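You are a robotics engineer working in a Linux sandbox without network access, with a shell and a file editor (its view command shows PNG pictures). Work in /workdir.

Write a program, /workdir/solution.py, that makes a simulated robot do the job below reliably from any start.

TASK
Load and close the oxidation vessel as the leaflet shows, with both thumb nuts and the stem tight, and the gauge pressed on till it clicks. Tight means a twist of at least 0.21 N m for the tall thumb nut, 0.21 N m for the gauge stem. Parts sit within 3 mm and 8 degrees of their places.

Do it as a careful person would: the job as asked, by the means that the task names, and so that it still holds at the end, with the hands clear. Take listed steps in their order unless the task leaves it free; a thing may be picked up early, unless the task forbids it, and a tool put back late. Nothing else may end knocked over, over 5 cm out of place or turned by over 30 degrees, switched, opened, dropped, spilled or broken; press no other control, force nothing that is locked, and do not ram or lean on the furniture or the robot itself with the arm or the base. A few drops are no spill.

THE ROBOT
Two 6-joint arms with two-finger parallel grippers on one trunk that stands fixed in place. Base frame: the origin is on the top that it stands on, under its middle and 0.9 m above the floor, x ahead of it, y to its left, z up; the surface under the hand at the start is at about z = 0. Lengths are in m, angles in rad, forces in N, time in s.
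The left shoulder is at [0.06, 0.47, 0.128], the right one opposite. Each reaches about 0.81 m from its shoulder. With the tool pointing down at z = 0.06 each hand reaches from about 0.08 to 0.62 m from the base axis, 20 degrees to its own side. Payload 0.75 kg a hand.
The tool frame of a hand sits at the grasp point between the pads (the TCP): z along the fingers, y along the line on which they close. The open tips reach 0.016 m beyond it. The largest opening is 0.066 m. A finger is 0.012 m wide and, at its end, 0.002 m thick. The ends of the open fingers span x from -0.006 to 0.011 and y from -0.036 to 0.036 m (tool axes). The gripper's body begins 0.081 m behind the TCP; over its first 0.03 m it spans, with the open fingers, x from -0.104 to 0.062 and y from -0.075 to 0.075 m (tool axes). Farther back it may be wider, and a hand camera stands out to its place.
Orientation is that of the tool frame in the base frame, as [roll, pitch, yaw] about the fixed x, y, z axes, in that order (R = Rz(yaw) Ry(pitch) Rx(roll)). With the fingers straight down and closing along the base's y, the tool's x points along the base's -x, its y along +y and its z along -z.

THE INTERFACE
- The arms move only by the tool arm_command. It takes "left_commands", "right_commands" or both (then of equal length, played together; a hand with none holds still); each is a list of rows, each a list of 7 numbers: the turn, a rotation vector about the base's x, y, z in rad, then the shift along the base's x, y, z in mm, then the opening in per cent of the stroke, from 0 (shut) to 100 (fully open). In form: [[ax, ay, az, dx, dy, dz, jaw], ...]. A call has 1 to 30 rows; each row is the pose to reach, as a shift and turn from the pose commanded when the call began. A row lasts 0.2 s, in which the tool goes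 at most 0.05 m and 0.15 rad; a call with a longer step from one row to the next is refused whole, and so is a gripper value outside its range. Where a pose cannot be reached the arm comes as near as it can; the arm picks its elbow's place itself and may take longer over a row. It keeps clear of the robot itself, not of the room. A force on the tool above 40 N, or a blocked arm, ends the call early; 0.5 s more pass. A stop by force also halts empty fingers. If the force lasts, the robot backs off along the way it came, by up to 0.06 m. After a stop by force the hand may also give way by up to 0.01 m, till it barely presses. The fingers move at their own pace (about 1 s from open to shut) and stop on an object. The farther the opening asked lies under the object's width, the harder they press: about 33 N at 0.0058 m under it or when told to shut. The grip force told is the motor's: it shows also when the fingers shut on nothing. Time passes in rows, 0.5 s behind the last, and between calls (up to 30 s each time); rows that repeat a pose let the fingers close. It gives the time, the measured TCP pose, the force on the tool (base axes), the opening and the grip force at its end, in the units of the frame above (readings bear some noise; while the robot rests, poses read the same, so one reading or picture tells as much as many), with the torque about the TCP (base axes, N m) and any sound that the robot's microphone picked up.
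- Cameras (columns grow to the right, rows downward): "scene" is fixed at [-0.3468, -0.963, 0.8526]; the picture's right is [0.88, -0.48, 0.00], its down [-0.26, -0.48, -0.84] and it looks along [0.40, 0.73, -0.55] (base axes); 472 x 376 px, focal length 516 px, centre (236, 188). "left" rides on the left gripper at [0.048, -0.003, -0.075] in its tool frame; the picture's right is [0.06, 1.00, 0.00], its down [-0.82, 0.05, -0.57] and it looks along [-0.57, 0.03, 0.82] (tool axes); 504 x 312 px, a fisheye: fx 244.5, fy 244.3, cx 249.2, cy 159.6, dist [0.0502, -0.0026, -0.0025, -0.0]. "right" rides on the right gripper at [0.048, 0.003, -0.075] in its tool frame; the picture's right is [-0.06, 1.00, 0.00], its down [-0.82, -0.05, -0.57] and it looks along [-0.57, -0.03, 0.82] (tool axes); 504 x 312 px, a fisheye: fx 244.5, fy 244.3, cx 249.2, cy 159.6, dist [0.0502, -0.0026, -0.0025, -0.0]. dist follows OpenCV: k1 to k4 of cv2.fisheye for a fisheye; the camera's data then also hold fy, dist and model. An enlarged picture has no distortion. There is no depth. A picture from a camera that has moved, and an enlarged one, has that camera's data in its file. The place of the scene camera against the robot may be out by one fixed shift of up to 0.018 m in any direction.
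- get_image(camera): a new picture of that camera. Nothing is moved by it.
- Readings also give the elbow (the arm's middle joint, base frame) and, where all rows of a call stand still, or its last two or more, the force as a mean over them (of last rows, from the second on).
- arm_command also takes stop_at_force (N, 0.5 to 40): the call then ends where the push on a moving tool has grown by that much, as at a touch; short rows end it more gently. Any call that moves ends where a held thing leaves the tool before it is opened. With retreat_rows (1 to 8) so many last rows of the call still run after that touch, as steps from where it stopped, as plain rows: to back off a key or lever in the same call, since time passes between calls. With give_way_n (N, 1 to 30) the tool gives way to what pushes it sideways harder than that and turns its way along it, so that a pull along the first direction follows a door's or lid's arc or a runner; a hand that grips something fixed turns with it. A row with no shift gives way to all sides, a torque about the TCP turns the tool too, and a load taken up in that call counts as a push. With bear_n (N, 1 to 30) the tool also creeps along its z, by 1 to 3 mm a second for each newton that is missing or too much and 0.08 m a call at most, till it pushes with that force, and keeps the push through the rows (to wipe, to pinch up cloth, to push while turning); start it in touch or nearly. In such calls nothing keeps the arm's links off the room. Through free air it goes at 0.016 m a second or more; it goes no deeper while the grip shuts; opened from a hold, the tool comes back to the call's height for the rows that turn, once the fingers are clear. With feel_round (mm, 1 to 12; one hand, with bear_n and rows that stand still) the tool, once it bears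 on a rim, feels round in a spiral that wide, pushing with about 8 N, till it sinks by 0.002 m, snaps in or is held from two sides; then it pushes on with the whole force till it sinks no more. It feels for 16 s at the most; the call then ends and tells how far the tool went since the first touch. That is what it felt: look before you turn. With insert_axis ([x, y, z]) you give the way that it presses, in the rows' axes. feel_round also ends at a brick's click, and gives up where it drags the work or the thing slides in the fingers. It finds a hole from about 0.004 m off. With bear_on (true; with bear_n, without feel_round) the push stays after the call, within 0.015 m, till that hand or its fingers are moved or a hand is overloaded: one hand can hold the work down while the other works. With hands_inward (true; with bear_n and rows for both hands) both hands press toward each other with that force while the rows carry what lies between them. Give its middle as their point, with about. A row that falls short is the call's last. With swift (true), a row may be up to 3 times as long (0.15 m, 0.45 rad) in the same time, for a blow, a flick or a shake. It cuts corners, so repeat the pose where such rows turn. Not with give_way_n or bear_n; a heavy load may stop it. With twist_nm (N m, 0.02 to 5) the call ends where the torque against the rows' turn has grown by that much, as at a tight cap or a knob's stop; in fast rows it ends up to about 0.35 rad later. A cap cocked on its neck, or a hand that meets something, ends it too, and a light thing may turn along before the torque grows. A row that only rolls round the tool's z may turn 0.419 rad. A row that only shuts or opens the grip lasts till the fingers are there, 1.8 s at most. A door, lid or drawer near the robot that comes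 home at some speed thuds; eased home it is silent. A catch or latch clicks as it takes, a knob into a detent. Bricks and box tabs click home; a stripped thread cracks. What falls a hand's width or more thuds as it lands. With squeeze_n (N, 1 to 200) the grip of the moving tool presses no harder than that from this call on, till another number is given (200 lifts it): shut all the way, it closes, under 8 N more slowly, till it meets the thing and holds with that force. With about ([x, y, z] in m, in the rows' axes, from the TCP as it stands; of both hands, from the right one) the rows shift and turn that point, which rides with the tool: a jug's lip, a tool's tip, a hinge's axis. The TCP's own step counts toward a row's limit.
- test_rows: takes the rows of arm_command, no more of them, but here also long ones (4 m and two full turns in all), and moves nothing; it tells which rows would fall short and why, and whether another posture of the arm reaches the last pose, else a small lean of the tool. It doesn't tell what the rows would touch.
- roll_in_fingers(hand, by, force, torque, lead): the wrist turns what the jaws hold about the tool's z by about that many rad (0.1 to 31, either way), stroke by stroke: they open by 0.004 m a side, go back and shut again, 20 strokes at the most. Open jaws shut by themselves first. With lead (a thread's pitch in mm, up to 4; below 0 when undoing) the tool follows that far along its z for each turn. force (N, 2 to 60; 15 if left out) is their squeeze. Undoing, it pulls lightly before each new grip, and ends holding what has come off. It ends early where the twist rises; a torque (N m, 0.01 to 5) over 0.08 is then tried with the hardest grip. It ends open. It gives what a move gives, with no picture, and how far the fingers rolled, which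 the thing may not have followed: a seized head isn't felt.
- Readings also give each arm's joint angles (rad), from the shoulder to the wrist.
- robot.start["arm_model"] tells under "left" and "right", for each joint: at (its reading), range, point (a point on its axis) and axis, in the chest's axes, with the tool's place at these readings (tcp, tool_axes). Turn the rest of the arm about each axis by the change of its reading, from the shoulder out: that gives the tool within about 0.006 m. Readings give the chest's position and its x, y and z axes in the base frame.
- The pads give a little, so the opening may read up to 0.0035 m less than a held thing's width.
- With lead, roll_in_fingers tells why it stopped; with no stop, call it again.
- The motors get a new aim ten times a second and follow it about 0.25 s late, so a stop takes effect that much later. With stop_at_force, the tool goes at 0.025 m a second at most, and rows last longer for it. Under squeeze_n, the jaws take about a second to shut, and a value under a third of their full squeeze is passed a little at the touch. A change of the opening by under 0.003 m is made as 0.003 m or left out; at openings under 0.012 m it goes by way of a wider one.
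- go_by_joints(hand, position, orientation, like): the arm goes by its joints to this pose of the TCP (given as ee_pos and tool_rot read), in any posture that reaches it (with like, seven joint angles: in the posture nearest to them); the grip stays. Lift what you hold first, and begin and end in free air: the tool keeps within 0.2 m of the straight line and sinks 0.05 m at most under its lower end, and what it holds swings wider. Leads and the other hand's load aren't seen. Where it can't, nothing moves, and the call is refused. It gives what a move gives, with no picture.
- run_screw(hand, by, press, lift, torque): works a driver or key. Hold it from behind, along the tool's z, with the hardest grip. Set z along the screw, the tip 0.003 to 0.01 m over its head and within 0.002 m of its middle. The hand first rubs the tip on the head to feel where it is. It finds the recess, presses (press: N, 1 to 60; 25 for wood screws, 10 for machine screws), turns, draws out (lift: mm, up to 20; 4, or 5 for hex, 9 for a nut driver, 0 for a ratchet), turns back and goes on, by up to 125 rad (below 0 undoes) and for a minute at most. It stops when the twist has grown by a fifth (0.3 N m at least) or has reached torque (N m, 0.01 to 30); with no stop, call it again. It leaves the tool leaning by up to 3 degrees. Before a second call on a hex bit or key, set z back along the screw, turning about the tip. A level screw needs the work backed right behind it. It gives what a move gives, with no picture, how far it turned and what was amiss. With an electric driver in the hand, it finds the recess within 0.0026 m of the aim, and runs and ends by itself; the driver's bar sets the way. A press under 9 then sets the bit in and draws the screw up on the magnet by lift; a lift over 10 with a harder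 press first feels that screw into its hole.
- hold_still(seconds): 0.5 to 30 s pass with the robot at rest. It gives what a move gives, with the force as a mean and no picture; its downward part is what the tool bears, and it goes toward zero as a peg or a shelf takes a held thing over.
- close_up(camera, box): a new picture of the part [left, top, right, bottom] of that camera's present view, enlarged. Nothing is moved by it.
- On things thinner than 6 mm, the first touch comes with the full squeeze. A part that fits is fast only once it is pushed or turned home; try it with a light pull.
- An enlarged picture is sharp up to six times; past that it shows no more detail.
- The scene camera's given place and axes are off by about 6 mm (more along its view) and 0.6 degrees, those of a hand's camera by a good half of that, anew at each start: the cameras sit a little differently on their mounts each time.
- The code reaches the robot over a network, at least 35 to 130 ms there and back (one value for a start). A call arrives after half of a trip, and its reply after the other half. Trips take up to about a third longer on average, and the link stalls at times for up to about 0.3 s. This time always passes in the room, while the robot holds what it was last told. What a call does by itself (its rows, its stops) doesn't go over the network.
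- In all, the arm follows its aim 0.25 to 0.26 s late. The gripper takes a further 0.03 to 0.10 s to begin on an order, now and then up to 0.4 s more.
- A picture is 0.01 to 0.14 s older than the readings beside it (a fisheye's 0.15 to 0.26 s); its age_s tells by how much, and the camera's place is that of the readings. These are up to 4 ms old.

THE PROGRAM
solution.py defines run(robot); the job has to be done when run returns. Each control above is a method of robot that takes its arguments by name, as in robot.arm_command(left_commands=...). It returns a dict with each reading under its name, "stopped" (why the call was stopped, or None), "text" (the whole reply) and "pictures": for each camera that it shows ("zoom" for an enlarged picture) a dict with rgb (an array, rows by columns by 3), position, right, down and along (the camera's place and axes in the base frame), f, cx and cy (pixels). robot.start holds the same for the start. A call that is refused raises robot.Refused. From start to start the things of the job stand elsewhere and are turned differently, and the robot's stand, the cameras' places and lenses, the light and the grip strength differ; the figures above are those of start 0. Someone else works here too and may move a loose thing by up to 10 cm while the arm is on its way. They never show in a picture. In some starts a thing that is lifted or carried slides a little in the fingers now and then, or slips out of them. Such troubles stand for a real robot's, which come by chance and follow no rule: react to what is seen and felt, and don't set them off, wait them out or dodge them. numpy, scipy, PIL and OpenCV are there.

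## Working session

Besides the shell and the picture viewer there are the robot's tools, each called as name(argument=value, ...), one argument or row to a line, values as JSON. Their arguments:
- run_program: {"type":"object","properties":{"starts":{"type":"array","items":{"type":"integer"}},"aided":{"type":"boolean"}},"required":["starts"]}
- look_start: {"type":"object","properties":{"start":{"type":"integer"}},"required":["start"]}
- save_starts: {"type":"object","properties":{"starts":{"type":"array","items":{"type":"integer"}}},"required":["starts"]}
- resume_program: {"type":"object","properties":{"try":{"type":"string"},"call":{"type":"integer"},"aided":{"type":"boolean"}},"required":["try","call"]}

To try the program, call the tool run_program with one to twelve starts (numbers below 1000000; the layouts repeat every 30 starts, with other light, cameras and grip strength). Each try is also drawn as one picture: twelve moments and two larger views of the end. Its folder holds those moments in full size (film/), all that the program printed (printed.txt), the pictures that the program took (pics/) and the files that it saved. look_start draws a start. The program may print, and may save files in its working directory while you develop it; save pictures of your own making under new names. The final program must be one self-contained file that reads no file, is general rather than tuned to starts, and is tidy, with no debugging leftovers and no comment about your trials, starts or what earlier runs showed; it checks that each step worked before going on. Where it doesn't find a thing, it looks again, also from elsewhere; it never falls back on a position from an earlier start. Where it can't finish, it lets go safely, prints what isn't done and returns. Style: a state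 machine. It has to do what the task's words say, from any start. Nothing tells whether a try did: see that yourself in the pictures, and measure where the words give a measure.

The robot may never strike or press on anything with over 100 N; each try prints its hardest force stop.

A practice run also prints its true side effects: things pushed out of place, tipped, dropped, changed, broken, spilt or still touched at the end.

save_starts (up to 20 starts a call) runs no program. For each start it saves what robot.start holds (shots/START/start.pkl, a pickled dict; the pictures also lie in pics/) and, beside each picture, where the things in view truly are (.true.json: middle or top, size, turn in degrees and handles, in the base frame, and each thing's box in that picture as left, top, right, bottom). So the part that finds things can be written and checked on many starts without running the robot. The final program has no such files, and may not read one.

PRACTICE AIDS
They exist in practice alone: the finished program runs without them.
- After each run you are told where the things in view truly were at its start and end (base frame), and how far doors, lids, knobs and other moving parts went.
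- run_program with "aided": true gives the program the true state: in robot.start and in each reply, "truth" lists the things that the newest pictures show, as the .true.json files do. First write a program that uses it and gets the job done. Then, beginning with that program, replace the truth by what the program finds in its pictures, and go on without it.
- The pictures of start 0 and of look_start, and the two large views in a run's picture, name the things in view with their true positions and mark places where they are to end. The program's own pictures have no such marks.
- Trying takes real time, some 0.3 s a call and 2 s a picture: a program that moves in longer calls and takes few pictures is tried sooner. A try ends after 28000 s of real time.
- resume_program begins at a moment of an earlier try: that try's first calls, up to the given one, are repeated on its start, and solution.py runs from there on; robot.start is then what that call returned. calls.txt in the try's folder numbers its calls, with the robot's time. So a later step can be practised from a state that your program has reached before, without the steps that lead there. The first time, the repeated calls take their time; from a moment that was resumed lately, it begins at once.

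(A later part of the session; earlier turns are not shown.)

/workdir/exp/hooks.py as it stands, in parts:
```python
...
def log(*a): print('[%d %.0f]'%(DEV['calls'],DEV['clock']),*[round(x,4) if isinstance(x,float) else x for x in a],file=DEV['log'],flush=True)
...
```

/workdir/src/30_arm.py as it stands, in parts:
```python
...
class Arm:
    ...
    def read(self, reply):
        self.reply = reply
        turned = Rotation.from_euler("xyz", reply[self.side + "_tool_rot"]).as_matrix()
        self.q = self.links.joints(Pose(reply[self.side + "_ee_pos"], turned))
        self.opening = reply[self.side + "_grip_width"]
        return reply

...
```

```bash
cd /workdir; cat src/70_plan.py exp/hooks.py dev/build.py dev/show.py; head -60 /tmp/mock.txt
```

```text
# ---------------------------------------------------------------- planning

Move = collections.namedtuple("Move", "score arm hold rest", defaults=(0.0, None, None, None))


def best(moves):
    return max(moves, key=lambda move: move.score, default=Move())


def both_ways(*degrees):
    return sorted({sign * np.radians(angle) for angle in degrees for sign in (1, -1)})


def chain(*eases):
    return 0.7 * min(eases) + 0.3 * np.mean(eases) if min(eases) > 0 else 0.0


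class Planner:
    """Plans the next move of one part: an arm, a hold and, unless it goes to its seat, a rest on the table."""

    def __init__(self, scene, part, busy):
        self.scene, self.part, self.kind, self.busy = scene, part, part.kind, busy
        self.standing = functools.cache(self.standing)

    def ease(self, arm, tool, opening, ignore, back):
        """How well a pose and the way into it suit the arm; at zero or below they do not."""
        poses = [tool.moved(back * t) for t in (0, 0.3, 1)]
        if not all(arm.reaches(pose) for pose in poses):
            return -1.0
        gap = min(self.scene.clearance(arm, pose, min(opening, 0.066), None, ignore) for pose in poses)
        q = arm.joints(tool)
        return min(gap / 0.012, 1.0) * (0.4 + min(np.min([q - LOWEST, HIGHEST - q]), 0.6)) if gap > 0 else gap

    def on_table(self, arm, pose, hold):
        tool, ignore = pose @ hold, [self.part] + self.scene.boards * (self.part.rib_heading is not None)
        return self.ease(arm, tool, hold.opening, ignore, -0.06 * tool.axis)

    def yaws(self, pose, grip, tilt):
        """The yaws of the holds that suit the part as it rests, each with its merit; the plainest comes first."""
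        if pose.lean > 0.5:
            low, fingers = pose.R.T @ -UP, Hold(self.kind, grip, 0, tilt).axis
            level = np.arctan2(low[1], low[0]) - np.arctan2(fingers[1], fingers[0])
            return [(level + roll, 1 - 0.8 * abs(roll)) for roll in (0, 0.3, -0.3, 0.55, -0.55)]
        if self.part.name == "head":
            middle, aside = np.pi / 2, 0.45
        elif self.part.rib_heading is not None:
            middle, aside = self.part.rib_heading - pose.yaw, 0.22
        else:
            return [(k * np.pi / 12, 1) for k in range(24)]
        return [(middle + flip + k * aside, 1 - 0.1 * abs(k)) for flip in (0, np.pi) for k in (0, 1, -1)]

    def takes(self, pose, tilts, grips, count=None):
        """The easiest way to take the part from that pose, for each arm, grip and tilt that allow one."""
        for arm, grip, tilt in itertools.product(self.scene.arms, grips, tilts):
            holds = [(merit, Hold(self.kind, grip, yaw, tilt)) for yaw, merit in self.yaws(pose, grip, tilt)[:count]]
            move = best(Move(merit * self.on_table(arm, pose, hold), arm, hold) for merit, hold in holds)
            if move.score > 0:
                yield move

    def placing(self, arm, hold, in_hand=None):
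        """The best way to put the part in: its seat, turned about its axis."""
        part, kind, moves = self.part, self.kind, []
        ignore = [part, part.base]
        if part.name in ("liner", "coil", "cover", "spring", "ring"):
            ignore += [self.scene.vessel] + [other for other in self.scene.parts if other.seated]
        count = 2 if part.name == "head" else 24
        for k in range(count):
            seat = part.seat().moved(0, UP * 2 * np.pi * k / count)
            tool = seat @ (in_hand.inverse() if in_hand else hold)
            ease = self.ease(arm, tool.up(kind.drop + 0.004), hold.width + 0.01, ignore,
                             (kind.entry - kind.seat + 0.006) * UP)
            if kind.thread:
                ease *= 1 - 0.15 * (arm.joints(tool)[5] + 2.3)
            moves.append(Move(ease, arm, hold, seat))
        return best(moves)

    def seating(self, pose):
        """The best way to take the part from that pose straight to its seat."""
        found = Move()
        for tilt in (0,) if self.kind.thread else (0, 15, 30, 45):
            if found.score < 0.5:
                found = best([found] + [
                    Move(chain(take, self.placing(arm, hold).score) * (1 - 0.008 * tilt) * self.liking(arm), arm, hold)
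                    for take, arm, hold, _ in self.takes(pose, both_ways(tilt), self.kind.grips[:1])])
        return found

    def liking(self, arm):
        return 1.0 if arm is self.busy else 0.93

    def spots(self):
        """Free places on the table from which the part can be seated, with their worth."""
        scene, part, spots = self.scene, self.part, []
        grid = np.array(list(itertools.product(np.arange(0.14, 0.5, 0.025), np.arange(-0.3, 0.34, 0.025), [0])))
        grid[:, 1] += scene.vessel.pose.p[1]
        gap = np.min([scene.distance(grid + height * UP, [part]) for height in (0.005, 0.04, 0.085)]
                     + [scene.beside_boards(grid) + 0.01], 0)
        able = [arm for arm in scene.arms if self.placing(arm, Hold(self.kind, self.kind.grips[0], 0, 0)).score > 0]
        reach = np.min([np.linalg.norm((grid - arm.links.shoulder)[:, :2], axis=1) for arm in able or scene.arms], 0)
        handy = (6 * np.minimum(gap, 0.085) - 0.9 * np.linalg.norm(grid - part.middle, axis=1)
                 - 8 * np.maximum(abs(reach - 0.39) - 0.12, 0))
        for k in np.argsort(-handy):
            if (len(spots) < 16 and gap[k] > 0.025 + part.shape.radius
                    and all(np.linalg.norm(grid[k] - spot) > 0.04 for spot in spots)):
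                spots.append(grid[k])
        worths = [self.seating(upright(spot)).score * (1 - 0.01 * rank) for rank, spot in enumerate(spots)]
        return [(worth, spot) for worth, spot in zip(worths, spots) if worth > 0]

    def standing(self, arm, grip, tilt):
        """The best way to stand the part on a free spot, as a pose of the tool."""
        hold, found = Hold(self.kind, grip, 0, tilt), Move()
        for worth, spot in self.spots:
            if chain(worth, 1) > found.score + 0.05:
                found = best([found] + [Move(chain(worth, self.on_table(arm, pose, hold)), arm, hold, pose @ hold)
                                        for pose in (upright(spot, k * np.pi / 6) for k in range(12))])
        return found

    def righting(self, pose, count=None):
        """The best way to take the part from that pose and stand it on a free spot."""
        moves, tilts = [], both_ways(36, 44, 52, 60, 70) if pose.lean > 1 else both_ways(0, 20, 40)
        for take, arm, hold, _ in self.takes(pose, tilts, self.kind.grips, count):
            put = self.standing(arm, hold.grip, hold.tilt)
            if put.score > 0:
                score = chain(take, put.score) * self.liking(arm) * (1 - 0.3 * abs(abs(hold.tilt) - pose.lean / 2))
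                moves.append(Move(score, arm, hold, put.rest @ hold.inverse()))
        return best(moves)

    def relaying(self, pose):
        """The best way to lay the part down where and how it can be stood up next."""
        rests = [rest.moved(spot) for _, spot in self.spots[:7] for rest in self.kind.lying]
        rests, moves = sorted(((self.righting(rest, 1).score, rest) for rest in rests), key=lambda r: -r[0])[:20], []
        for take, arm, hold, _ in [*self.takes(pose, both_ways(45, 60, 75, 90, 105, 120, 135), self.kind.grips),
                                   *self.takes(pose, both_ways(90), self.kind.ends)]:
            for worth, rest in rests:
                level = Hold(self.kind, hold.grip, self.yaws(rest, hold.grip, hold.tilt)[0][0], hold.tilt)
                score = chain(take, self.on_table(arm, rest, level), worth) * self.liking(arm)
                score *= 0.6 - 0.1 * abs(abs(hold.tilt) - pose.lean) - 0.1 * (hold.grip in self.kind.ends)
                moves.append(Move(score, arm, hold, rest @ level @ hold.inverse()))
        return best(moves)

    def next_move(self):
        if self.part.seated:
            self.scene.seen = self.scene.vessel.pose
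            moves = [self.placing(arm, Hold(self.kind, self.kind.grips[0], 0, 0)) for arm in self.scene.arms]
            _, arm, hold, seat = move = best(Move(move.score * self.liking(move.arm), *move[1:]) for move in moves)
            return move if seat is None else Move(move.score, arm, Hold(self.kind, hold.grip, seat.yaw - self.part.pose.yaw, 0))
        move = self.seating(self.part.pose)
        if move.score <= 0:
            move = self.righting(self.part.pose)
            if move.score < 0.4:
                move = best([move, self.relaying(self.part.pose)])
        return move
import pickle,base64,time,os,io,traceback
np.set_printoptions(precision=2,suppress=True,linewidth=200)
DEV=dict(n=0,calls=0,log=open('log.txt','w'),robot=None,clock=0,job=None)
def log(*a): print('[%d %.0f]'%(DEV['calls'],DEV['clock']),*[round(x,4) if isinstance(x,float) else x for x in a],file=DEV['log'],flush=True)
class Spy:
    def __init__(s,robot): s.robot=robot; s.start=robot.start; s.Refused=robot.Refused; s.truth={}; s.latest={}; s.keys=set(robot.start); s.note(robot.start)
    def note(s,r):
        seen={}
        for t in r.get('truth',[]): seen.setdefault(t['name'],[]).append(t)
        s.truth.update(seen); s.latest=seen; DEV['clock']=r.get('clock',DEV['clock'])
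    def __getattr__(s,name):
        def call(**k):
            try: r=getattr(s.robot,name)(**k)
            except s.Refused as e: DEV['calls']+=1; log('REFUSED',name,e); raise
            DEV['calls']+=1; s.note(r)
            if r.get('stopped'): log('STOP',name,r['stopped'])
            for key,val in r.items():
                if key not in s.keys and 'mean force' not in key and key not in('fingers rolled','strokes','stopped','text','truth'): log('NOTE',name,key,val)
            return r
        return call
NAMES={'liner':'glass liner','coil':'copper coil','cover':'white liner cover','spring':'hold-down spring','ring':'black seal ring','head':'steel vessel head','washer':'steel washer','nut':'tall thumb nut','gasket':'copper gasket','stem':'gauge stem','gauge':'pressure gauge'}
def tz(name): return [(t['centre'],t['tilt'],t['foot_top_z'][0],t['yaw']) for t in DEV['robot'].latest.get(NAMES[name],[])]
def shape_name(shape): return next((k for k,v in globals().items() if v is shape),'mix')
_fit=fit
def fit(view,shape,guesses,stiffness,others=(),tries=4):
    f=_fit(view,shape,guesses,stiffness,others,tries)
    if tries>2:
        DEV['n']+=1; nm='f%03d_%s'%(DEV['n'],shape_name(shape)); os.makedirs('fits',exist_ok=True)
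        g=min(guesses,key=lambda g:np.linalg.norm(turn_vector(f.pose.R@g.R.T)))
        log(' ',nm,'q %.2f n %d'%(f.quality,f.count),'p',np.round(f.pose.p*1000,1),'d',np.round((f.pose.at(shape.middle)-g.at(shape.middle))*1000,1),'lean %.1f'%np.degrees(f.pose.lean))
        P=lambda p:(p.p,p.R)
        pickle.dump(dict(png=cv2.imencode('.jpg',view.rgb,[1,95])[1],f=view.f,centre=view.centre,free=np.packbits(view.free),camera=P(view.camera),shape=shape_name(shape),bodies=shape.bodies,guesses=[P(g) for g in guesses],stiffness=stiffness,others=[(o.bodies,P(p)) for o,p in others],pose=P(f.pose),quality=f.quality,truth=DEV['robot'].latest,state=DEV['job'].state.__name__),open('fits/%s.pkl'%nm,'wb'))
    return f
def shared(): return {**{k:v for k,v in globals().items() if isinstance(v,Shape) or isinstance(v,type) and v.__module__==Pose.__module__},**{'K'+k:v for k,v in KINDS.items()},'robot':DEV['robot'],'refused':DEV['robot'].Refused}
def dumps(job):
    ids={id(v):k for k,v in shared().items()}
    class P(pickle.Pickler):
        def persistent_id(s,o):
            if id(o) in ids: return ids[id(o)]
            if isinstance(o,dict) and 'rgb' in o: return ('pic',{k:v for k,v in o.items() if k!='rgb'},cv2.imencode('.jpg',o['rgb'],[1,93])[1])
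    for a in job.arms: a.reply={k:v for k,v in a.reply.items() if k not in('pictures','truth')}
    b=io.BytesIO(); P(b).dump((DEV['calls'],job)); return b.getvalue()
def loads(blob):
    S=shared()
    class U(pickle.Unpickler):
        def persistent_load(s,k): return S[k] if isinstance(k,str) else {**k[1],'rgb':cv2.imdecode(k[2],1)}
    return U(io.BytesIO(blob)).load()
_follow=Arm.follow
def follow(self,poses,*a,**k):
    q0=self.q; ok=_follow(self,poses,*a,**k); g=poses[-1]; e=turn_vector(self.pose.R@g.R.T)
    if np.linalg.norm(e)>.05: log('      big miss',self.side,((self.pose.p-g.p)*1000).round(1),np.degrees(e).round(1),'q0',q0.round(2),'q',self.q.round(2),'dq',((self.q-self.joints(g))*1000).round())
    return ok
Arm.follow=follow
def watch(name):
    state=getattr(Job,name)
    @functools.wraps(state)
    def watched(self):
        os.makedirs('cp',exist_ok=True); p=self.part; tag='%04d_%s_%s'%(DEV['calls'],name,p.name if p else '')
        if name not in('choose','release'): open('cp/%s.pkl'%tag,'wb').write(dumps(self))
        if name!='choose': log('STATE',name,p and p.name,self.arm and self.arm.side)
        if DEV.get('until') and DEV['until'](self,name): return None
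        try: nxt=state(self)
        except Trouble as e: log('TROUBLE',name,e,p and tz(p.name)); raise
        if name=='plan': m=self.move; log('PLAN %.2f'%m.score,m.arm.side,m.hold.grip,'tilt %.0f'%np.degrees(m.hold.tilt),m.arm.joints(p.pose@m.hold),m.rest and (m.rest.p*1000,np.degrees(m.rest.lean).round()))
        if name in('check','reach','find','insert'): log('TRUTH',name,p.name,tz(p.name))
        return nxt
    setattr(Job,name,watched)
for _n in 'survey calibrate take_stock choose find plan reach lift set_down carry align insert screw tighten press release check recover give_up clear_hands report'.split(): watch(_n)
def run(robot):
    r=DEV['robot']=Spy(robot)
    if robot.start['clock']>.01 and 'STATES' in globals(): DEV['calls'],job=loads(base64.b64decode(STATES[-1]))
    else: job=Job(r)
    DEV['job']=job
    if 'prepare' in globals(): prepare(job)
    try: job.run()
    except Exception: log('CRASH',traceback.format_exc()); print(traceback.format_exc()[-600:])
    if 'afterwards' in globals(): afterwards(job)
import sys,glob,base64,re
# usage: build.py [--final] [extra files...]  -> solution.py = src/*.py + extras
parts=[open(f).read().strip('\n') for f in sorted(glob.glob('/workdir/src/*.py'))]
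if '--final' in sys.argv: parts=[re.sub(r'(?m)^ *log\(.*\n','',p+'\n').strip('\n') for p in parts]
for f in sys.argv[1:]:
    if f!='--final': parts.append('STATES=[%r]'%base64.b64encode(open(f,'rb').read()) if f.endswith('.pkl') else open(f).read().strip('\n'))
open('/workdir/solution.py','w').write('\n\n\n'.join(parts)+'\n')
compile(open('/workdir/solution.py').read(),'solution.py','exec')
# show.py RUN cols width fit-numbers...  : overlays of logged fits
exec(open('/workdir/dev/lib.py').read())
def load_fit(f):
    d=pickle.load(open(f,'rb')); c=d['centre']+.5
    v=View(dict(rgb=cv2.imdecode(d['png'],1),f=d['f'],cx=c[0],cy=c[1]),Pose(*d['camera'])); v.free=np.unpackbits(d['free']).reshape(504,504)
    d['view']=v; d['S']=Shape(*d['bodies']); d['O']=[(Shape(*b),Pose(*p)) for b,p in d['others']]; d['G']=[Pose(*g) for g in d['guesses']]; d['P']=Pose(*d['pose'])
    return d
def rundir(r): return sorted(glob.glob('/workdir/runs/%s*'%r))[-1]
if __name__=='__main__':
    R=rundir(sys.argv[1]); ims=[]
    for n in sys.argv[4:]:
        raw=n.endswith('r'); ds=[load_fit(glob.glob(R+'/fits/f%03d_*'%int(k))[0]) for k in n.rstrip('r').split('+')]
        sc=max(1,int(sys.argv[3])/504)
        im=overlay(ds[0]['view'],[] if raw else [(d['S'],d['P'],d['O']) for d in ds],sc,gamma=.85)
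        cv2.putText(im,'%s q%.2f'%(n,ds[0]['quality']),(5,20),0,.7,(0,0,255),2); ims.append(im)
    mont(ims,'/workdir/view/m.png',int(sys.argv[2]),w=int(sys.argv[3]))
== 0 The vessel is loaded and closed.
   sim 858 s, 343 moves, 142 pics, cpu 49
== 1 The vessel is loaded and closed.
   sim 836 s, 332 moves, 137 pics, cpu 40
== 2 The vessel is loaded and closed.
   sim 802 s, 319 moves, 132 pics, cpu 47
== 3 The vessel is loaded and closed.
   sim 807 s, 319 moves, 132 pics, cpu 24
== 4 The vessel is loaded and closed.
   sim 830 s, 325 moves, 132 pics, cpu 34
== 5 The vessel is loaded and closed.
   sim 800 s, 317 moves, 132 pics, cpu 39
== 6 The vessel is loaded and closed.
   sim 822 s, 329 moves, 137 pics, cpu 70
== 7 set_down: there is no clear way for the left arm
The vessel is loaded and closed.
   sim 871 s, 354 moves, 147 pics, cpu 46
== 8 The vessel is loaded and closed.
   sim 819 s, 322 moves, 132 pics, cpu 29
== 9 carry: there is no clear way for the right arm
carry: there is no clear way for the right arm
carry: there is no clear way for the right arm
carry: there is no clear way for the right arm
carry: there is no clear way for the right arm
carry: there is no clear way for the right arm
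carry: there is no clear way for the right arm
carry: there is no clear way for the right arm
Not done: gauge
   sim 760 s, 306 moves, 122 pics, cpu 23
== 10 set_down: there is no clear way for the right arm
The vessel is loaded and closed.
   sim 822 s, 328 moves, 137 pics, cpu 37
== 11 carry: there is no clear way for the right arm
carry: there is no clear way for the right arm
The vessel is loaded and closed.
   sim 813 s, 323 moves, 132 pics, cpu 30
== 12 The vessel is loaded and closed.
   sim 845 s, 335 moves, 137 pics, cpu 36
== 13 The vessel is loaded and closed.
   sim 843 s, 332 moves, 137 pics, cpu 40
== 14 The vessel is loaded and closed.
   sim 868 s, 343 moves, 142 pics, cpu 46
== 15 The vessel is loaded and closed.
   sim 869 s, 343 moves, 142 pics, cpu 41
== 16 The vessel is loaded and closed.
   sim 808 s, 326 moves, 137 pics, cpu 33
== 17 set_down: there is no clear way for the right arm
set_down: there is no clear way for the right arm
The vessel is loaded and closed.
   sim 848 s, 337 moves, 137 pics, cpu 45
== 18 carry: there is no clear way for the left arm
carry: there is no clear way for the left arm
The vessel is loaded and closed.
   sim 801 s, 323 moves, 132 pics, cpu 25
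== 19 The vessel is loaded and closed.
   sim 779 s, 321 moves, 137 pics, cpu 32
== 20 The vessel is loaded and closed.
   sim 769 s, 304 moves, 127 pics, cpu 18
== 21 The vessel is loaded and closed.
   sim 833 s, 332 moves, 137 pics, cpu 40
```

```bash
cd /workdir; ls runs | tail; grep -v "approach" runs/027_start30/log.txt | cut -c1-260 | head -230
```

```text
025_start30
025_start33
025_start37
026_start30
026_start33
026_start37
027_start30
027_start33
027_start37
027_start48
[0 0] STATE survey None None
[1 3] NOTE arm_command right joints allow a turn about the tool's z of [2.967, -2.967]
[2 6] NOTE arm_command left joints allow a turn about the tool's z of [4.887, -1.047]
[3 6] NOTE close_up 1.69 times; it has an f, cx and cy of its own 
[4 8] NOTE arm_command left joints allow a turn about the tool's z of [4.712, -1.222]
[5 8] NOTE close_up 1.69 times; it has an f, cx and cy of its own 
[6 12] NOTE arm_command left joints allow a turn about the tool's z of [5.236, -0.873]
[7 12] NOTE close_up 1.69 times; it has an f, cx and cy of its own 
[8 14] NOTE arm_command left joints allow a turn about the tool's z of [5.585, -0.349]
[9 14] NOTE close_up 1.69 times; it has an f, cx and cy of its own 
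[10 15] NOTE arm_command left joints allow a turn about the tool's z of [5.76, -0.175]
[11 15] NOTE close_up 1.69 times; it has an f, cx and cy of its own 
[12 18] NOTE arm_command left joints allow a turn about the tool's z of [5.76, -0.349]
[13 18] NOTE close_up 1.69 times; it has an f, cx and cy of its own 
[14 22] NOTE arm_command left joints allow a turn about the tool's z of [2.967, -2.967]
[15 25] NOTE arm_command right joints allow a turn about the tool's z of [1.047, -4.887]
[16 25] NOTE close_up 1.69 times; it has an f, cx and cy of its own 
[17 27] NOTE arm_command right joints allow a turn about the tool's z of [1.571, -4.363]
[18 27] NOTE close_up 1.69 times; it has an f, cx and cy of its own 
[19 29] NOTE arm_command right joints allow a turn about the tool's z of [1.571, -4.363]
[20 29] NOTE close_up 1.69 times; it has an f, cx and cy of its own 
[21 31] NOTE arm_command right joints allow a turn about the tool's z of [1.047, -4.887]
[22 31] NOTE close_up 1.69 times; it has an f, cx and cy of its own 
[23 33] NOTE arm_command right joints allow a turn about the tool's z of [0.873, -5.061]
[24 33] NOTE close_up 1.69 times; it has an f, cx and cy of its own 
[25 35] NOTE arm_command right joints allow a turn about the tool's z of [0.873, -5.061]
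[26 35] NOTE close_up 1.69 times; it has an f, cx and cy of its own 
[26 35]   f001_VESSEL q 0.66 n 503 p [245.  -36.7  -2.8] d [ 0.   0.  -0.2] lean 1.4
[26 35]   f002_VESSEL q 0.66 n 200 p [244.  -21.9  -6.3] d [-0.7  4.8 -6.3] lean 1.0
[26 35] STATE calibrate None right
[27 48] NOTE arm_command right joints allow a turn about the tool's z of [2.618, -3.316]
[28 48] NOTE close_up 2.97 times; it has an f, cx and cy of its own 
[28 48]   f003_VESSEL q 0.68 n 634 p [229.6 -24.9   0.8] d [-3.3 -1.2  0.8] lean 0.5
[29 54] NOTE arm_command right joints allow a turn about the tool's z of [5.76, -0.175]
[30 54] NOTE close_up 3.80 times; it has an f, cx and cy of its own 
[30 54]   f004_VESSEL q 0.69 n 786 p [231.5 -29.7  -3.4] d [-1.  -3.6 -3.4] lean 0.6
[31 57] NOTE arm_command right joints allow a turn about the tool's z of [5.76, -0.349]
[32 57] NOTE close_up 3.68 times; it has an f, cx and cy of its own 
[32 57]   f005_VESSEL q 0.70 n 910 p [234.9 -25.4   1.9] d [-0.4  1.6  1.9] lean 0.4
[33 61] NOTE arm_command right joints allow a turn about the tool's z of [4.887, -1.047]
[34 61] NOTE close_up 4.19 times; it has an f, cx and cy of its own 
[34 61]   f006_VESSEL q 0.64 n 902 p [237.2 -26.    0.5] d [ 1.2 -0.6  0.5] lean 0.1
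[35 68] NOTE arm_command right joints allow a turn about the tool's z of [1.222, -4.712]
[36 69] NOTE arm_command right joints allow a turn about the tool's z of [1.047, -5.061]
[37 69] NOTE close_up 3.72 times; it has an f, cx and cy of its own 
[37 69]   f007_VESSEL q 0.72 n 767 p [237.5 -25.   -2.6] d [ 1.2  1.1 -2.6] lean 0.4
[38 74] NOTE arm_command right joints allow a turn about the tool's z of [0.873, -0.873]
[39 74] NOTE close_up 4.13 times; it has an f, cx and cy of its own 
[39 74]   f008_VESSEL q 0.66 n 928 p [235.6 -24.8  -0.1] d [-0.2  1.6 -0.1] lean 0.4
[40 79] NOTE arm_command right joints allow a turn about the tool's z of [2.967, -2.967]
[41 82] NOTE arm_command left joints allow a turn about the tool's z of [3.316, -2.618]
[42 82] NOTE close_up 2.93 times; it has an f, cx and cy of its own 
[42 82]   f009_VESSEL q 0.61 n 634 p [221.3 -30.7  -1.5] d [-12.7  -3.7  -1.5] lean 2.3
[43 88] NOTE arm_command left joints allow a turn about the tool's z of [5.411, -0.524]
[44 88] NOTE close_up 3.09 times; it has an f, cx and cy of its own 
[44 88]   f010_VESSEL q 0.63 n 750 p [239.  -27.7   1.2] d [ 0.3 -0.2  1.2] lean 0.9
[45 90] NOTE arm_command left joints allow a turn about the tool's z of [5.236, -0.698]
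[46 90] NOTE close_up 3.05 times; it has an f, cx and cy of its own 
[46 90]   f011_VESSEL q 0.65 n 799 p [242.6 -26.1   0. ] d [1.5 2.1 0. ] lean 0.1
[47 98] NOTE arm_command left joints allow a turn about the tool's z of [2.618, -3.316]
[48 100] NOTE arm_command left joints allow a turn about the tool's z of [1.745, -4.189]
[49 100] NOTE close_up 3.36 times; it has an f, cx and cy of its own 
[49 100]   f012_VESSEL q 0.64 n 825 p [241.5 -26.5   0.6] d [1.1 0.8 0.6] lean 0.4
[50 104] NOTE arm_command left joints allow a turn about the tool's z of [0.349, -5.585]
[51 104] NOTE close_up 3.21 times; it has an f, cx and cy of its own 
[51 104]   f013_VESSEL q 0.64 n 779 p [238.7 -27.4  -0.8] d [-1.6  0.3 -0.8] lean 0.3
[52 107] NOTE arm_command left joints allow a turn about the tool's z of [0.349, -5.585]
[53 107] NOTE close_up 3.43 times; it has an f, cx and cy of its own 
[53 107]   f014_VESSEL q 0.60 n 830 p [239.5 -28.6  -0.5] d [-0.5 -1.1 -0.5] lean 0.3
[53 107] STATE take_stock None left
[53 107] leaflet 114.89016
[53 107]   candidates [np.float64(0.8)]
[53 107] located coil 0.8 [0.3  0.12 0.03] 0.0
[53 107]   candidates [np.float64(0.71), np.float64(0.23), np.float64(0.11), np.float64(0.06), np.float64(0.06), np.float64(0.04)]
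[53 107] located ring 0.71 [0.08 0.22 0.02] 0.0
[53 107] board rib board 253.49406
[53 107]   candidates [np.float64(0.63), np.float64(0.28), np.float64(0.2), np.float64(0.13), np.float64(0.12), np.float64(0.12)]
[53 107] located cover 0.63 [0.44 0.25 0.01] 0.0
[53 107]   candidates [np.float64(0.61), np.float64(0.17), np.float64(0.15), np.float64(0.13), np.float64(0.13), np.float64(0.11)]
[53 107] located gauge 0.61 [ 0.22 -0.13  0.02] 0.0
[53 107]   candidates [np.float64(0.58), np.float64(0.17), np.float64(0.17), np.float64(0.16), np.float64(0.15), np.float64(0.14)]
[53 107] located head 0.58 [ 0.28 -0.34  0.03] 0.0
[53 107]   candidates [np.float64(0.68), np.float64(0.67), np.float64(0.11), np.float64(0.1), np.float64(0.05), np.float64(0.03)]
[53 107] located nut 0.68 [ 0.33 -0.04  0.01] 79.0
[53 107] located nut 0.67 [ 0.08 -0.04  0.01] 93.0
[53 107]   candidates [np.float64(0.69), np.float64(0.19), np.float64(0.13), np.float64(0.13), np.float64(0.11), np.float64(0.09)]
[53 107] located stem 0.69 [ 0.33 -0.19  0.01] 97.0
[53 107]   candidates [np.float64(0.75), np.float64(0.68), np.float64(0.23), np.float64(0.23), np.float64(0.22), np.float64(0.17)]
[53 107] located washer 0.75 [0.08 0.1  0.02] 0.0
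[53 107] board rib board 300.19235
[53 107] located washer 0.68 [0.08 0.15 0.02] 0.0
[53 107] board rib board 329.33395
[53 107]   candidates [np.float64(0.56)]
[53 107] located gasket 0.56 [ 0.11 -0.16  0.02] 0.0
[53 107] board peg board 314.35306
[53 107]   candidates [np.float64(0.45), np.float64(0.2), np.float64(0.18), np.float64(0.18), np.float64(0.16), np.float64(0.14)]
[53 107] located spring 0.45 [0.16 0.31 0.01] 0.0
[53 107]   candidates [np.float64(0.53), np.float64(0.12), np.float64(0.12), np.float64(0.12), np.float64(0.11), np.float64(0.11)]
[53 107] located liner 0.53 [ 0.37 -0.11  0.04] 1.0
[53 107] STATE plan liner left
[54 131] NOTE arm_command left joints allow a turn about the tool's z of [2.967, -2.967]
[54 131] PLAN 0.93 right (46, 78, 6) tilt 0 [ 0.86  0.92  1.2  -0.02  1.28  0.87] None
[54 131] STATE reach liner right
[55 132] NOTE arm_command right joints allow a turn about the tool's z of [2.967, -2.967]
[56 137] NOTE arm_command right joints allow a turn about the tool's z of [2.094, -3.84]
[57 137] NOTE close_up 2.02 times; it has an f, cx and cy of its own 
[57 137]   f015_LINER q 0.54 n 583 p [ 368.6 -111.3   -1.8] d [-0.4 -1.6 -2. ] lean 0.5
[58 140] NOTE arm_command right joints allow a turn about the tool's z of [2.094, -3.84]
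[59 140] NOTE close_up 2.31 times; it has an f, cx and cy of its own 
[59 140]   f016_LINER q 0.50 n 852 p [ 368.6 -111.7   -1.7] d [-0.  -0.2  0.1] lean 0.4
[59 140] grasp miss [ 0.46  0.07 20.07] 0.0195
[60 142] NOTE arm_command right joints allow a turn about the tool's z of [2.094, -3.84]
[61 142] NOTE close_up 2.02 times; it has an f, cx and cy of its own 
[61 142]   f017_LINER q 0.50 n 850 p [ 368.2 -111.8   -2.7] d [-0. -0. -1.] lean 0.3
[61 142] grasp miss [0.28 0.47 0.93]
[61 142] TRUTH reach liner [([0.368, -0.113, 0.042], 0, 0.0, 10.0)]
[61 142] STATE lift liner right
[62 144] NOTE arm_command right joints allow a turn about the tool's z of [2.094, -3.84]
[62 144] closed 0.0449 10.8
[63 145] NOTE arm_command right joints allow a turn about the tool's z of [2.094, -3.84]
[64 145] NOTE close_up 2.13 times; it has an f, cx and cy of its own 
[64 145]   f018_LINER q 0.52 n 754 p [ 368.2 -115.1   36.5] d [ 0.7 -0.4 -0. ] lean 0.5
[64 145] held 0.0449 [ 2.32 -0.34  7.95] [ 0.35 -0.33  0.19]
[64 145] STATE carry liner right
[65 151] NOTE arm_command right joints allow a turn about the tool's z of [3.316, -2.618]
[65 151] STATE align liner right
[66 151] NOTE close_up 1.80 times; it has an f, cx and cy of its own 
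[66 151]   f019_LINER q 0.51 n 632 p [242.5 -26.   99.9] d [-0.2 -0.4  0.4] lean 0.3
[66 151]   f020_VESSEL q 0.65 n 657 p [241.7 -28.3  -1. ] d [ 1.1 -0.8 -1. ] lean 0.3
[66 151] miss [-0.93 -2.71 -8.96] [-0.2  -0.22 -0.  ]
[67 154] NOTE arm_command right joints allow a turn about the tool's z of [3.316, -2.618]
[68 154] NOTE close_up 1.84 times; it has an f, cx and cy of its own 
[68 154]   f021_LINER q 0.50 n 649 p [241.3 -28.5  94.9] d [ 0.  -0.1  0.1] lean 0.3
[68 154]   f022_VESSEL q 0.64 n 679 p [241.7 -28.   -0.9] d [-0.   0.2  0.1] lean 0.3
[68 154] miss [ 0.27 -0.03 -3.8 ] [-0.26  0.14  0.  ]
[68 154] STATE insert liner right
[69 156] NOTE arm_command right joints allow a turn about the tool's z of [3.316, -2.618]
[70 156] NOTE close_up 1.89 times; it has an f, cx and cy of its own 
[70 156]   f023_LINER q 0.48 n 634 p [241.9 -28.7  77. ] d [-0. -0. -0.] lean 0.4
[70 156]   f024_VESSEL q 0.63 n 721 p [241.7 -28.4  -1.3] d [-0.  -0.3 -0.4] lean 0.3
[70 156] lowered [ 0.26 -0.23 58.36] wanted 59.0 0.3971 [1.1, 6.1, 0.6]
[71 158] NOTE arm_command right joints allow a turn about the tool's z of [3.316, -2.618]
[72 158] NOTE close_up 1.93 times; it has an f, cx and cy of its own 
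[72 158]   f025_LINER q 0.56 n 515 p [242.3 -28.7  18.9] d [ 0.1 -1.   0.7] lean 0.5
[72 158]   f026_VESSEL q 0.62 n 812 p [241.4 -28.8  -0.1] d [ 0.  -0.3  1.2] lean 0.3
[72 158] lowered [ 0.83  0.16 -0.97] wanted 0.0 0.511 [0.4, 0.7, 6.7]
[72 158] TRUTH insert liner [([0.24, -0.029, 0.062], 0, 0.02, 101.0)]
[72 158] STATE release liner right
[73 161] NOTE arm_command right joints allow a turn about the tool's z of [3.316, -2.618]
[74 162] NOTE arm_command right joints allow a turn about the tool's z of [3.316, -2.618]
[75 163] NOTE arm_command right joints allow a turn about the tool's z of [3.316, -2.618]
[75 163] STATE check liner right
[76 163] NOTE close_up 2.57 times; it has an f, cx and cy of its own 
[76 163]   f027_VESSEL q 0.55 n 920 p [241.4 -27.7  -0.2] d [-0.1  0.7 -0.1] lean 0.7
[76 163]   f028_LINER q 0.52 n 703 p [241.1 -28.1  19.1] d [-0.5 -0.1 -0.6] lean 0.7
[76 163] inspect liner 0.5214 [-0.16  0.36 -0.63] 0.1951
[76 163] TRUTH check liner [([0.239, -0.03, 0.062], 0, 0.02, 101.0)]
[76 163] STATE plan coil right
[77 167] NOTE arm_command right joints allow a turn about the tool's z of [2.967, -2.967]
[77 167] PLAN 0.82 left (37.6, 71, 4) tilt 0 [-0.95  1.06  1.45 -0.05  1.18 -1.16] None
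[77 167] STATE reach coil left
[78 168] NOTE arm_command left joints allow a turn about the tool's z of [2.967, -2.967]
[79 173] NOTE arm_command left joints allow a turn about the tool's z of [4.189, -1.745]
[80 173] NOTE close_up 2.18 times; it has an f, cx and cy of its own 
[80 173]   f029_COIL q 0.73 n 343 p [301.4 114.5  -3.1] d [ 0.5 -1.6 -1.2] lean 0.2
[81 176] NOTE arm_command left joints allow a turn about the tool's z of [4.189, -1.745]
[82 176] NOTE close_up 2.63 times; it has an f, cx and cy of its own 
[82 176]   f030_COIL q 0.62 n 513 p [301.5 114.2  -1.9] d [-0.1 -0.3  1.1] lean 0.3
[82 176] grasp miss [ 0.56  0.06 12.31] 0.0135
[83 178] NOTE arm_command left joints allow a turn about the tool's z of [4.189, -1.745]
[84 178] NOTE close_up 2.55 times; it has an f, cx and cy of its own 
[84 178]   f031_COIL q 0.60 n 531 p [301.6 114.3  -2.2] d [ 0.   0.1 -0.2] lean 0.3
[84 178] grasp miss [ 0.06 -0.71  0.7 ]
[84 178] TRUTH reach coil [([0.3, 0.113, 0.037], 0, 0.0, -103.0)]
[84 178] STATE lift coil left
[85 180] NOTE arm_command left joints allow a turn about the tool's z of [4.189, -1.745]
[85 180] closed 0.0377 7.7
[86 181] NOTE arm_command left joints allow a turn about the tool's z of [4.189, -1.745]
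[87 181] NOTE close_up 2.67 times; it has an f, cx and cy of its own 
[87 181]   f032_COIL q 0.65 n 510 p [299.7 115.7  39.2] d [-0.2  0.1  1. ] lean 0.4
[87 181] held 0.0377 [3.12 0.07 9.22] [-0.13 -0.57  0.69]
[87 181] STATE carry coil left
[88 186] NOTE arm_command left joints allow a turn about the tool's z of [5.236, -0.698]
[88 186] STATE align coil left
[89 186] NOTE close_up 2.20 times; it has an f, cx and cy of its own 
[89 186]   f033_COIL q 0.70 n 417 p [244.2 -28.  116.1] d [0.1 0.3 0.2] lean 0.8
[89 186]   f034_mix q 0.47 n 822 p [241.2 -27.8  -2.3] d [ 0.4 -0.4 -2.3] lean 0.4
[89 186] miss [ -3.35  -0.52 -10.4 ] [-0.54  0.58  0.  ]
[90 189] NOTE arm_command left joints allow a turn about the tool's z of [5.236, -0.698]
[91 192] NOTE arm_command left joints allow a turn about the tool's z of [5.236, -0.698]
[92 194] NOTE arm_command left joints allow a turn about the tool's z of [5.236, -0.698]
[93 197] NOTE arm_command left joints allow a turn about the tool's z of [5.236, -0.698]
[94 197] NOTE close_up 2.25 times; it has an f, cx and cy of its own 
[94 197]   f035_COIL q 0.65 n 426 p [240.1 -28.3 105.2] d [ 0.  -0.1 -0. ] lean 0.1
[94 197]   f036_mix q 0.49 n 792 p [241.  -27.5  -3.8] d [-0.3  0.2 -1.5] lean 0.6
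[94 197] miss [ 0.3  -0.12 -1.01] [-0.12 -0.01  0.  ]
[94 197] STATE insert coil left
[95 198] NOTE arm_command left joints allow a turn about the tool's z of [5.236, -0.698]
[96 198] NOTE close_up 2.30 times; it has an f, cx and cy of its own 
[96 198]   f037_COIL q 0.60 n 436 p [240.1 -28.3  90.6] d [-0.  -0.   0.1] lean 0.2
[96 198]   f038_mix q 0.47 n 830 p [240.9 -27.6  -4. ] d [-0.1 -0.1 -0.2] lean 0.6
[96 198] lowered [-0.75 -0.57 71.58] wanted 72.0 0.1957 [3.1, -8.7, 1.4]
[97 201] NOTE arm_command left joints allow a turn about the tool's z of [5.236, -0.698]
[98 201] NOTE close_up 2.07 times; it has an f, cx and cy of its own 
[98 201]   f039_COIL q 0.43 n 342 p [239.8 -29.5  39.3] d [0.  0.2 0. ] lean 0.3
[98 201]   f040_mix q 0.47 n 915 p [241.  -28.1  -3.3] d [ 0.  -0.8  0.7] lean 0.9
[98 201] lowered [-1.04 -1.11 19.65] wanted 15.0 0.2804 [2.1, -5.1, 4.5]
[98 201] TROUBLE insert the coil does not go in [([0.239, -0.031, 0.077], 1, 0.04, -54.0)]
[98 201] STATE recover coil left
[99 203] NOTE arm_command left joints allow a turn about the tool's z of [5.236, -0.698]
[99 203] STATE carry coil left
[100 206] NOTE arm_command left joints allow a turn about the tool's z of [5.236, -0.698]
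[100 206] STATE align coil left
[101 206] NOTE close_up 2.25 times; it has an f, cx and cy of its own 
[101 206]   f041_COIL q 0.64 n 427 p [240.5 -29.7 113.7] d [-0.3 -0.3 -1.4] lean 0.6
[101 206]   f042_mix q 0.54 n 770 p [241.3 -27.6  -1.3] d [ 0.7 -0.3 -1.3] lean 0.4
[101 206] miss [ 0.77  1.21 -6.94] [ 0.27 -0.53  0.  ]
[102 209] NOTE arm_command left joints allow a turn about the tool's z of [5.236, -0.698]
[103 211] NOTE arm_command left joints allow a turn about the tool's z of [5.236, -0.698]
[104 211] NOTE close_up 2.27 times; it has an f, cx and cy of its own 
[104 211]   f043_COIL q 0.62 n 433 p [241.  -29.2 106.9] d [ 0.  -0.   0.2] lean 0.3
[104 211]   f044_mix q 0.55 n 781 p [241.5 -27.7  -0.9] d [ 0.2 -0.2  0.3] lean 0.6
[104 211] miss [0.6  0.34 0.16] [-0.1  -0.24  0.  ]
[105 214] NOTE arm_command left joints allow a turn about the tool's z of [5.236, -0.698]
[106 214] NOTE close_up 2.26 times; it has an f, cx and cy of its own 
[106 214]   f045_COIL q 0.65 n 429 p [241.9 -28.6 107.7] d [-0.  0. -0.] lean 0.2
[106 214]   f046_mix q 0.54 n 802 p [241.1 -27.6  -0.6] d [-0.3  0.1  0.4] lean 0.7
[106 214] miss [-0.62 -0.24 -0.24] [-0.14  0.19 -0.  ]
[106 214] STATE insert coil left
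[107 216] NOTE arm_command left joints allow a turn about the tool's z of [5.236, -0.698]
```

```bash
cd /workdir; python3 - <<'E'
s=open('exp/hooks.py').read()
s=s.replace("""if key not in s.keys and 'mean force' not in key and""","""if key not in s.keys and 'mean force' not in key and 'joints allow' not in key and 'of its own' not in key and""")
open('exp/hooks.py','w').write(s)
E
cat > dev/lg <<'E'
#!/bin/bash
# lg RUN_START from to [grep -v pattern]
d=$(ls -d /workdir/runs/$1* | tail -1)
awk -v a=${2:-0} -v b=${3:-99999} '{n=substr($1,2)+0; if($0 !~ /^\[/ || (n>=a && n<=b)) print}' $d/log.txt | grep -v -E "joints allow|of its own|${4:-   approach}" | sed -e 's/  */ /g' -e 's/\[ /[/g' -e 's/np.float64//g'| cut -c1-${W:-240}
E
chmod +x dev/lg; dev/lg 027_start30 107 175 | head -110
```

```text
[108 216] f047_COIL q 0.61 n 434 p [242. -28.6 94.1] d [-0. -0.1 0.3] lean 0.2
[108 216] f048_mix q 0.50 n 827 p [241.2 -27.3 -2.1] d [-0.1 0.4 -1.5] lean 0.5
[108 216] lowered [0.84 -1.09 73.26] wanted 72.0 0.2319 [4.0, -8.0, 1.5]
[110 219] f049_COIL q 0.44 n 343 p [241.8 -28.2 37.7] d [0.1 0.3 -0.8] lean 0.5
[110 219] f050_mix q 0.45 n 924 p [241.1 -27.7 -1.7] d [0.1 -0.6 0.4] lean 0.8
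[110 219] lowered [0.6 -0.21 16.41] wanted 15.0 0.5338 [2.6, -5.9, 2.0]
[110 219] TRUTH insert coil [([0.24, -0.03, 0.077], 1, 0.04, -54.0)]
[110 219] STATE release coil left
[113 223] STATE check coil left
[114 223] f051_mix q 0.39 n 1699 p [240.4 -28.2 -1.2] d [-0.8 -0. 0.5] lean 0.3
[114 223] f052_COIL q 0.47 n 497 p [240.1 -28.1 20.2] d [-0.4 0.1 -1.6] lean 0.5
[114 223] inspect coil 0.4655 [0.23 0.33 -1.6 ] 0.2167
[114 223] TRUTH check coil [([0.239, -0.03, 0.061], 0, 0.024, -55.0)]
[114 223] STATE plan cover left
[114 223] PLAN 0.87 left (15, 14, 3) tilt 0 [-0.51 0.93 1.43 -0.04 1.07 -0.54] None
[114 223] STATE reach cover left
[117 229] f053_COVER q 0.58 n 435 p [444.4 244.1 -0.9] d [0.5 -0.9 -0.2] lean 0.1
[119 232] f054_COVER q 0.62 n 610 p [444. 243.9 -1.9] d [-0.4 -0.2 -1. ] lean 0.3
[119 232] grasp miss [-0.58 -0.07 11.63] 0.012
[121 234] f055_COVER q 0.69 n 652 p [444.5 243.8 -1.2] d [0.5 -0.1 0.7] lean 0.2
[121 234] grasp miss [-0.29 0.29 0.83]
[121 234] TRUTH reach cover [([0.444, 0.242, 0.009], 0, 0.0, -85.0)]
[121 234] STATE lift cover left
[122 235] closed 0.0138 10.1
[124 237] f056_COVER q 0.62 n 554 p [441.9 243.6 37.3] d [-0.1 0. 0. ] lean 0.9
[124 237] held 0.0138 [2.76 -0. 12.41] [0.05 -0.06 0.11]
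[124 237] STATE carry cover left
[126 246] STATE align cover left
[127 246] f057_COVER q 0.69 n 461 p [242. -27.3 119. ] d [-0.1 0. -0.1] lean 0.3
[127 246] f058_mix q 0.56 n 905 p [241.1 -28.2 -0.9] d [0.9 -0.6 -0.9] lean 0.4
[127 246] miss [-0.29 -1.19 -11.84] [-0.01 -0.28 0. ]
[129 249] f059_COVER q 0.38 n 429 p [243.7 -29.4 105.2] d [1.6 -0.9 -0.6] lean 1.4
[129 249] f060_mix q 0.62 n 684 p [241.2 -28.5 0. ] d [0.2 -0.3 0.9] lean 0.4
[129 249] miss [-1.78 0.66 2.81] [-0.63 -1.29 0. ]
[131 252] f061_COVER q 0.58 n 428 p [240.7 -28. 109. ] d [-1.7 0.9 0.6] lean 1.1
[131 252] f062_mix q 0.58 n 889 p [241.3 -28. -1. ] d [-0. 0.4 -1. ] lean 0.3
[131 252] miss [1.16 -0.33 -2. ] [0.24 1.06 0. ]
[135 261] f063_COVER q 0.61 n 428 p [242.6 -28.6 107.4] d [-0. -0.1 -0. ] lean 0.3
[135 261] f064_mix q 0.59 n 835 p [241.1 -28. -1.3] d [-0.1 -0.1 -0.3] lean 0.5
[135 261] miss [-0.7 0.05 -0.65] [-0.12 0.26 0. ]
[135 261] STATE insert cover left
[137 263] f065_COVER q 0.58 n 402 p [242.4 -29.5 100.2] d [-0.1 0.1 0.1] lean 0.4
[137 263] f066_mix q 0.52 n 761 p [241. -28.2 -1. ] d [0.1 -0.3 0.2] lean 0.7
[137 263] lowered [0.41 -0.54 0.48] wanted 0.0 0.4366 [1.0, -3.5, 9.1]
[137 263] TRUTH insert cover [([0.241, -0.031, 0.11], 0, 0.101, 66.0)]
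[137 263] STATE release cover left
[140 266] STATE check cover left
[141 266] f067_mix q 0.64 n 841 p [240.1 -28.3 -1.6] d [-0.6 -0. -0.6] lean 1.0
[141 266] f068_COVER q 0.60 n 624 p [241.8 -28.4 100.2] d [0.1 0.6 1.1] lean 0.2
[141 266] inspect cover 0.5988 [0.57 -0.16 1.11] 0.7227
[141 266] TRUTH check cover [([0.24, -0.03, 0.11], 0, 0.101, 66.0)]
[141 266] STATE plan spring left
[141 266] PLAN 0.75 left (22.4, 8, 4) tilt 0 [-1.01 1.62 2.41 -0.05 0.77 0.02] None
[141 266] STATE reach spring left
[145 276] f069_SPRING q 0.51 n 236 p [164.6 301.9 -6.3] d [2.9 -3.4 -6.2] lean 0.2
[149 284] f070_SPRING q 0.45 n 468 p [164.6 302.2 -5.7] d [-0.1 0.4 0.6] lean 0.6
[149 284] grasp miss [0.31 0.11 17.84] 0.0185
[151 285] f071_SPRING q 0.51 n 524 p [164.7 301.7 -4.2] d [0.1 -0.5 1.6] lean 0.7
[151 285] grasp miss [-0.68 0.32 0.61]
[151 285] TRUTH reach spring [([0.163, 0.303, 0.008], 0, 0.0, -74.0)]
[151 285] STATE lift spring left
[152 291] closed 0.0371 6.5
[152 291] TROUBLE lift the fingers have missed the spring [([0.163, 0.303, 0.008], 0, 0.0, -74.0)]
[152 291] STATE recover spring left
[155 294] STATE plan spring left
[155 294] PLAN 0.40 left (22.4, 8, 4) tilt 0 [-1. 1.6 2.41 -0.05 0.75 0.54] None
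[155 294] STATE reach spring left
[158 299] f072_SPRING q 0.53 n 244 p [163.6 301.7 -6.6] d [-1.1 0. -2.5] lean 0.8
[160 302] f073_SPRING q 0.49 n 466 p [163.8 301.1 -5.4] d [0.2 -0.7 1.2] lean 0.9
[160 302] grasp miss [-0.12 0.75 16.82] 0.0185
[162 304] f074_SPRING q 0.49 n 514 p [164.1 300.7 -5.5] d [0.3 -0.3 -0.1] lean 1.4
[162 304] grasp miss [-1.91 1.93 2.22]
[163 304] TRUTH reach spring [([0.163, 0.303, 0.008], 0, 0.0, -74.0)]
[163 304] STATE lift spring left
[164 310] closed 0.0366 6.2
[164 310] TROUBLE lift the fingers have missed the spring [([0.163, 0.303, 0.008], 0, 0.0, -74.0)]
[164 310] STATE recover spring left
[167 314] STATE plan spring left
[167 314] PLAN 0.18 left (22.4, 8, 4) tilt 0 [-0.97 1.62 2.44 -0.07 0.73 -2.29] None
[167 314] STATE reach spring left
[171 322] f075_SPRING q 0.57 n 246 p [163.6 305.1 -5.4] d [-0.6 4.4 0.1] lean 1.0
[173 326] f076_SPRING q 0.52 n 464 p [163.8 305. -4.5] d [0.2 -0.2 0.9] lean 0.7
[173 326] grasp miss [0.39 0.33 17.3 ] 0.0185
[175 327] f077_SPRING q 0.54 n 512 p [163.7 304.7 -3.9] d [-0. -0.2 0.6] lean 1.0
[175 327] grasp miss [0.94 -0.5 0.9 ]
[175 327] TRUTH reach spring [([0.163, 0.303, 0.008], 0, 0.0, -74.0)]
[175 327] STATE lift spring left
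```

```bash
cd /workdir; python3 dev/show.py 027_start30 3 504 69r 70r 71r 69 70 71
```

```text
(no output)
```

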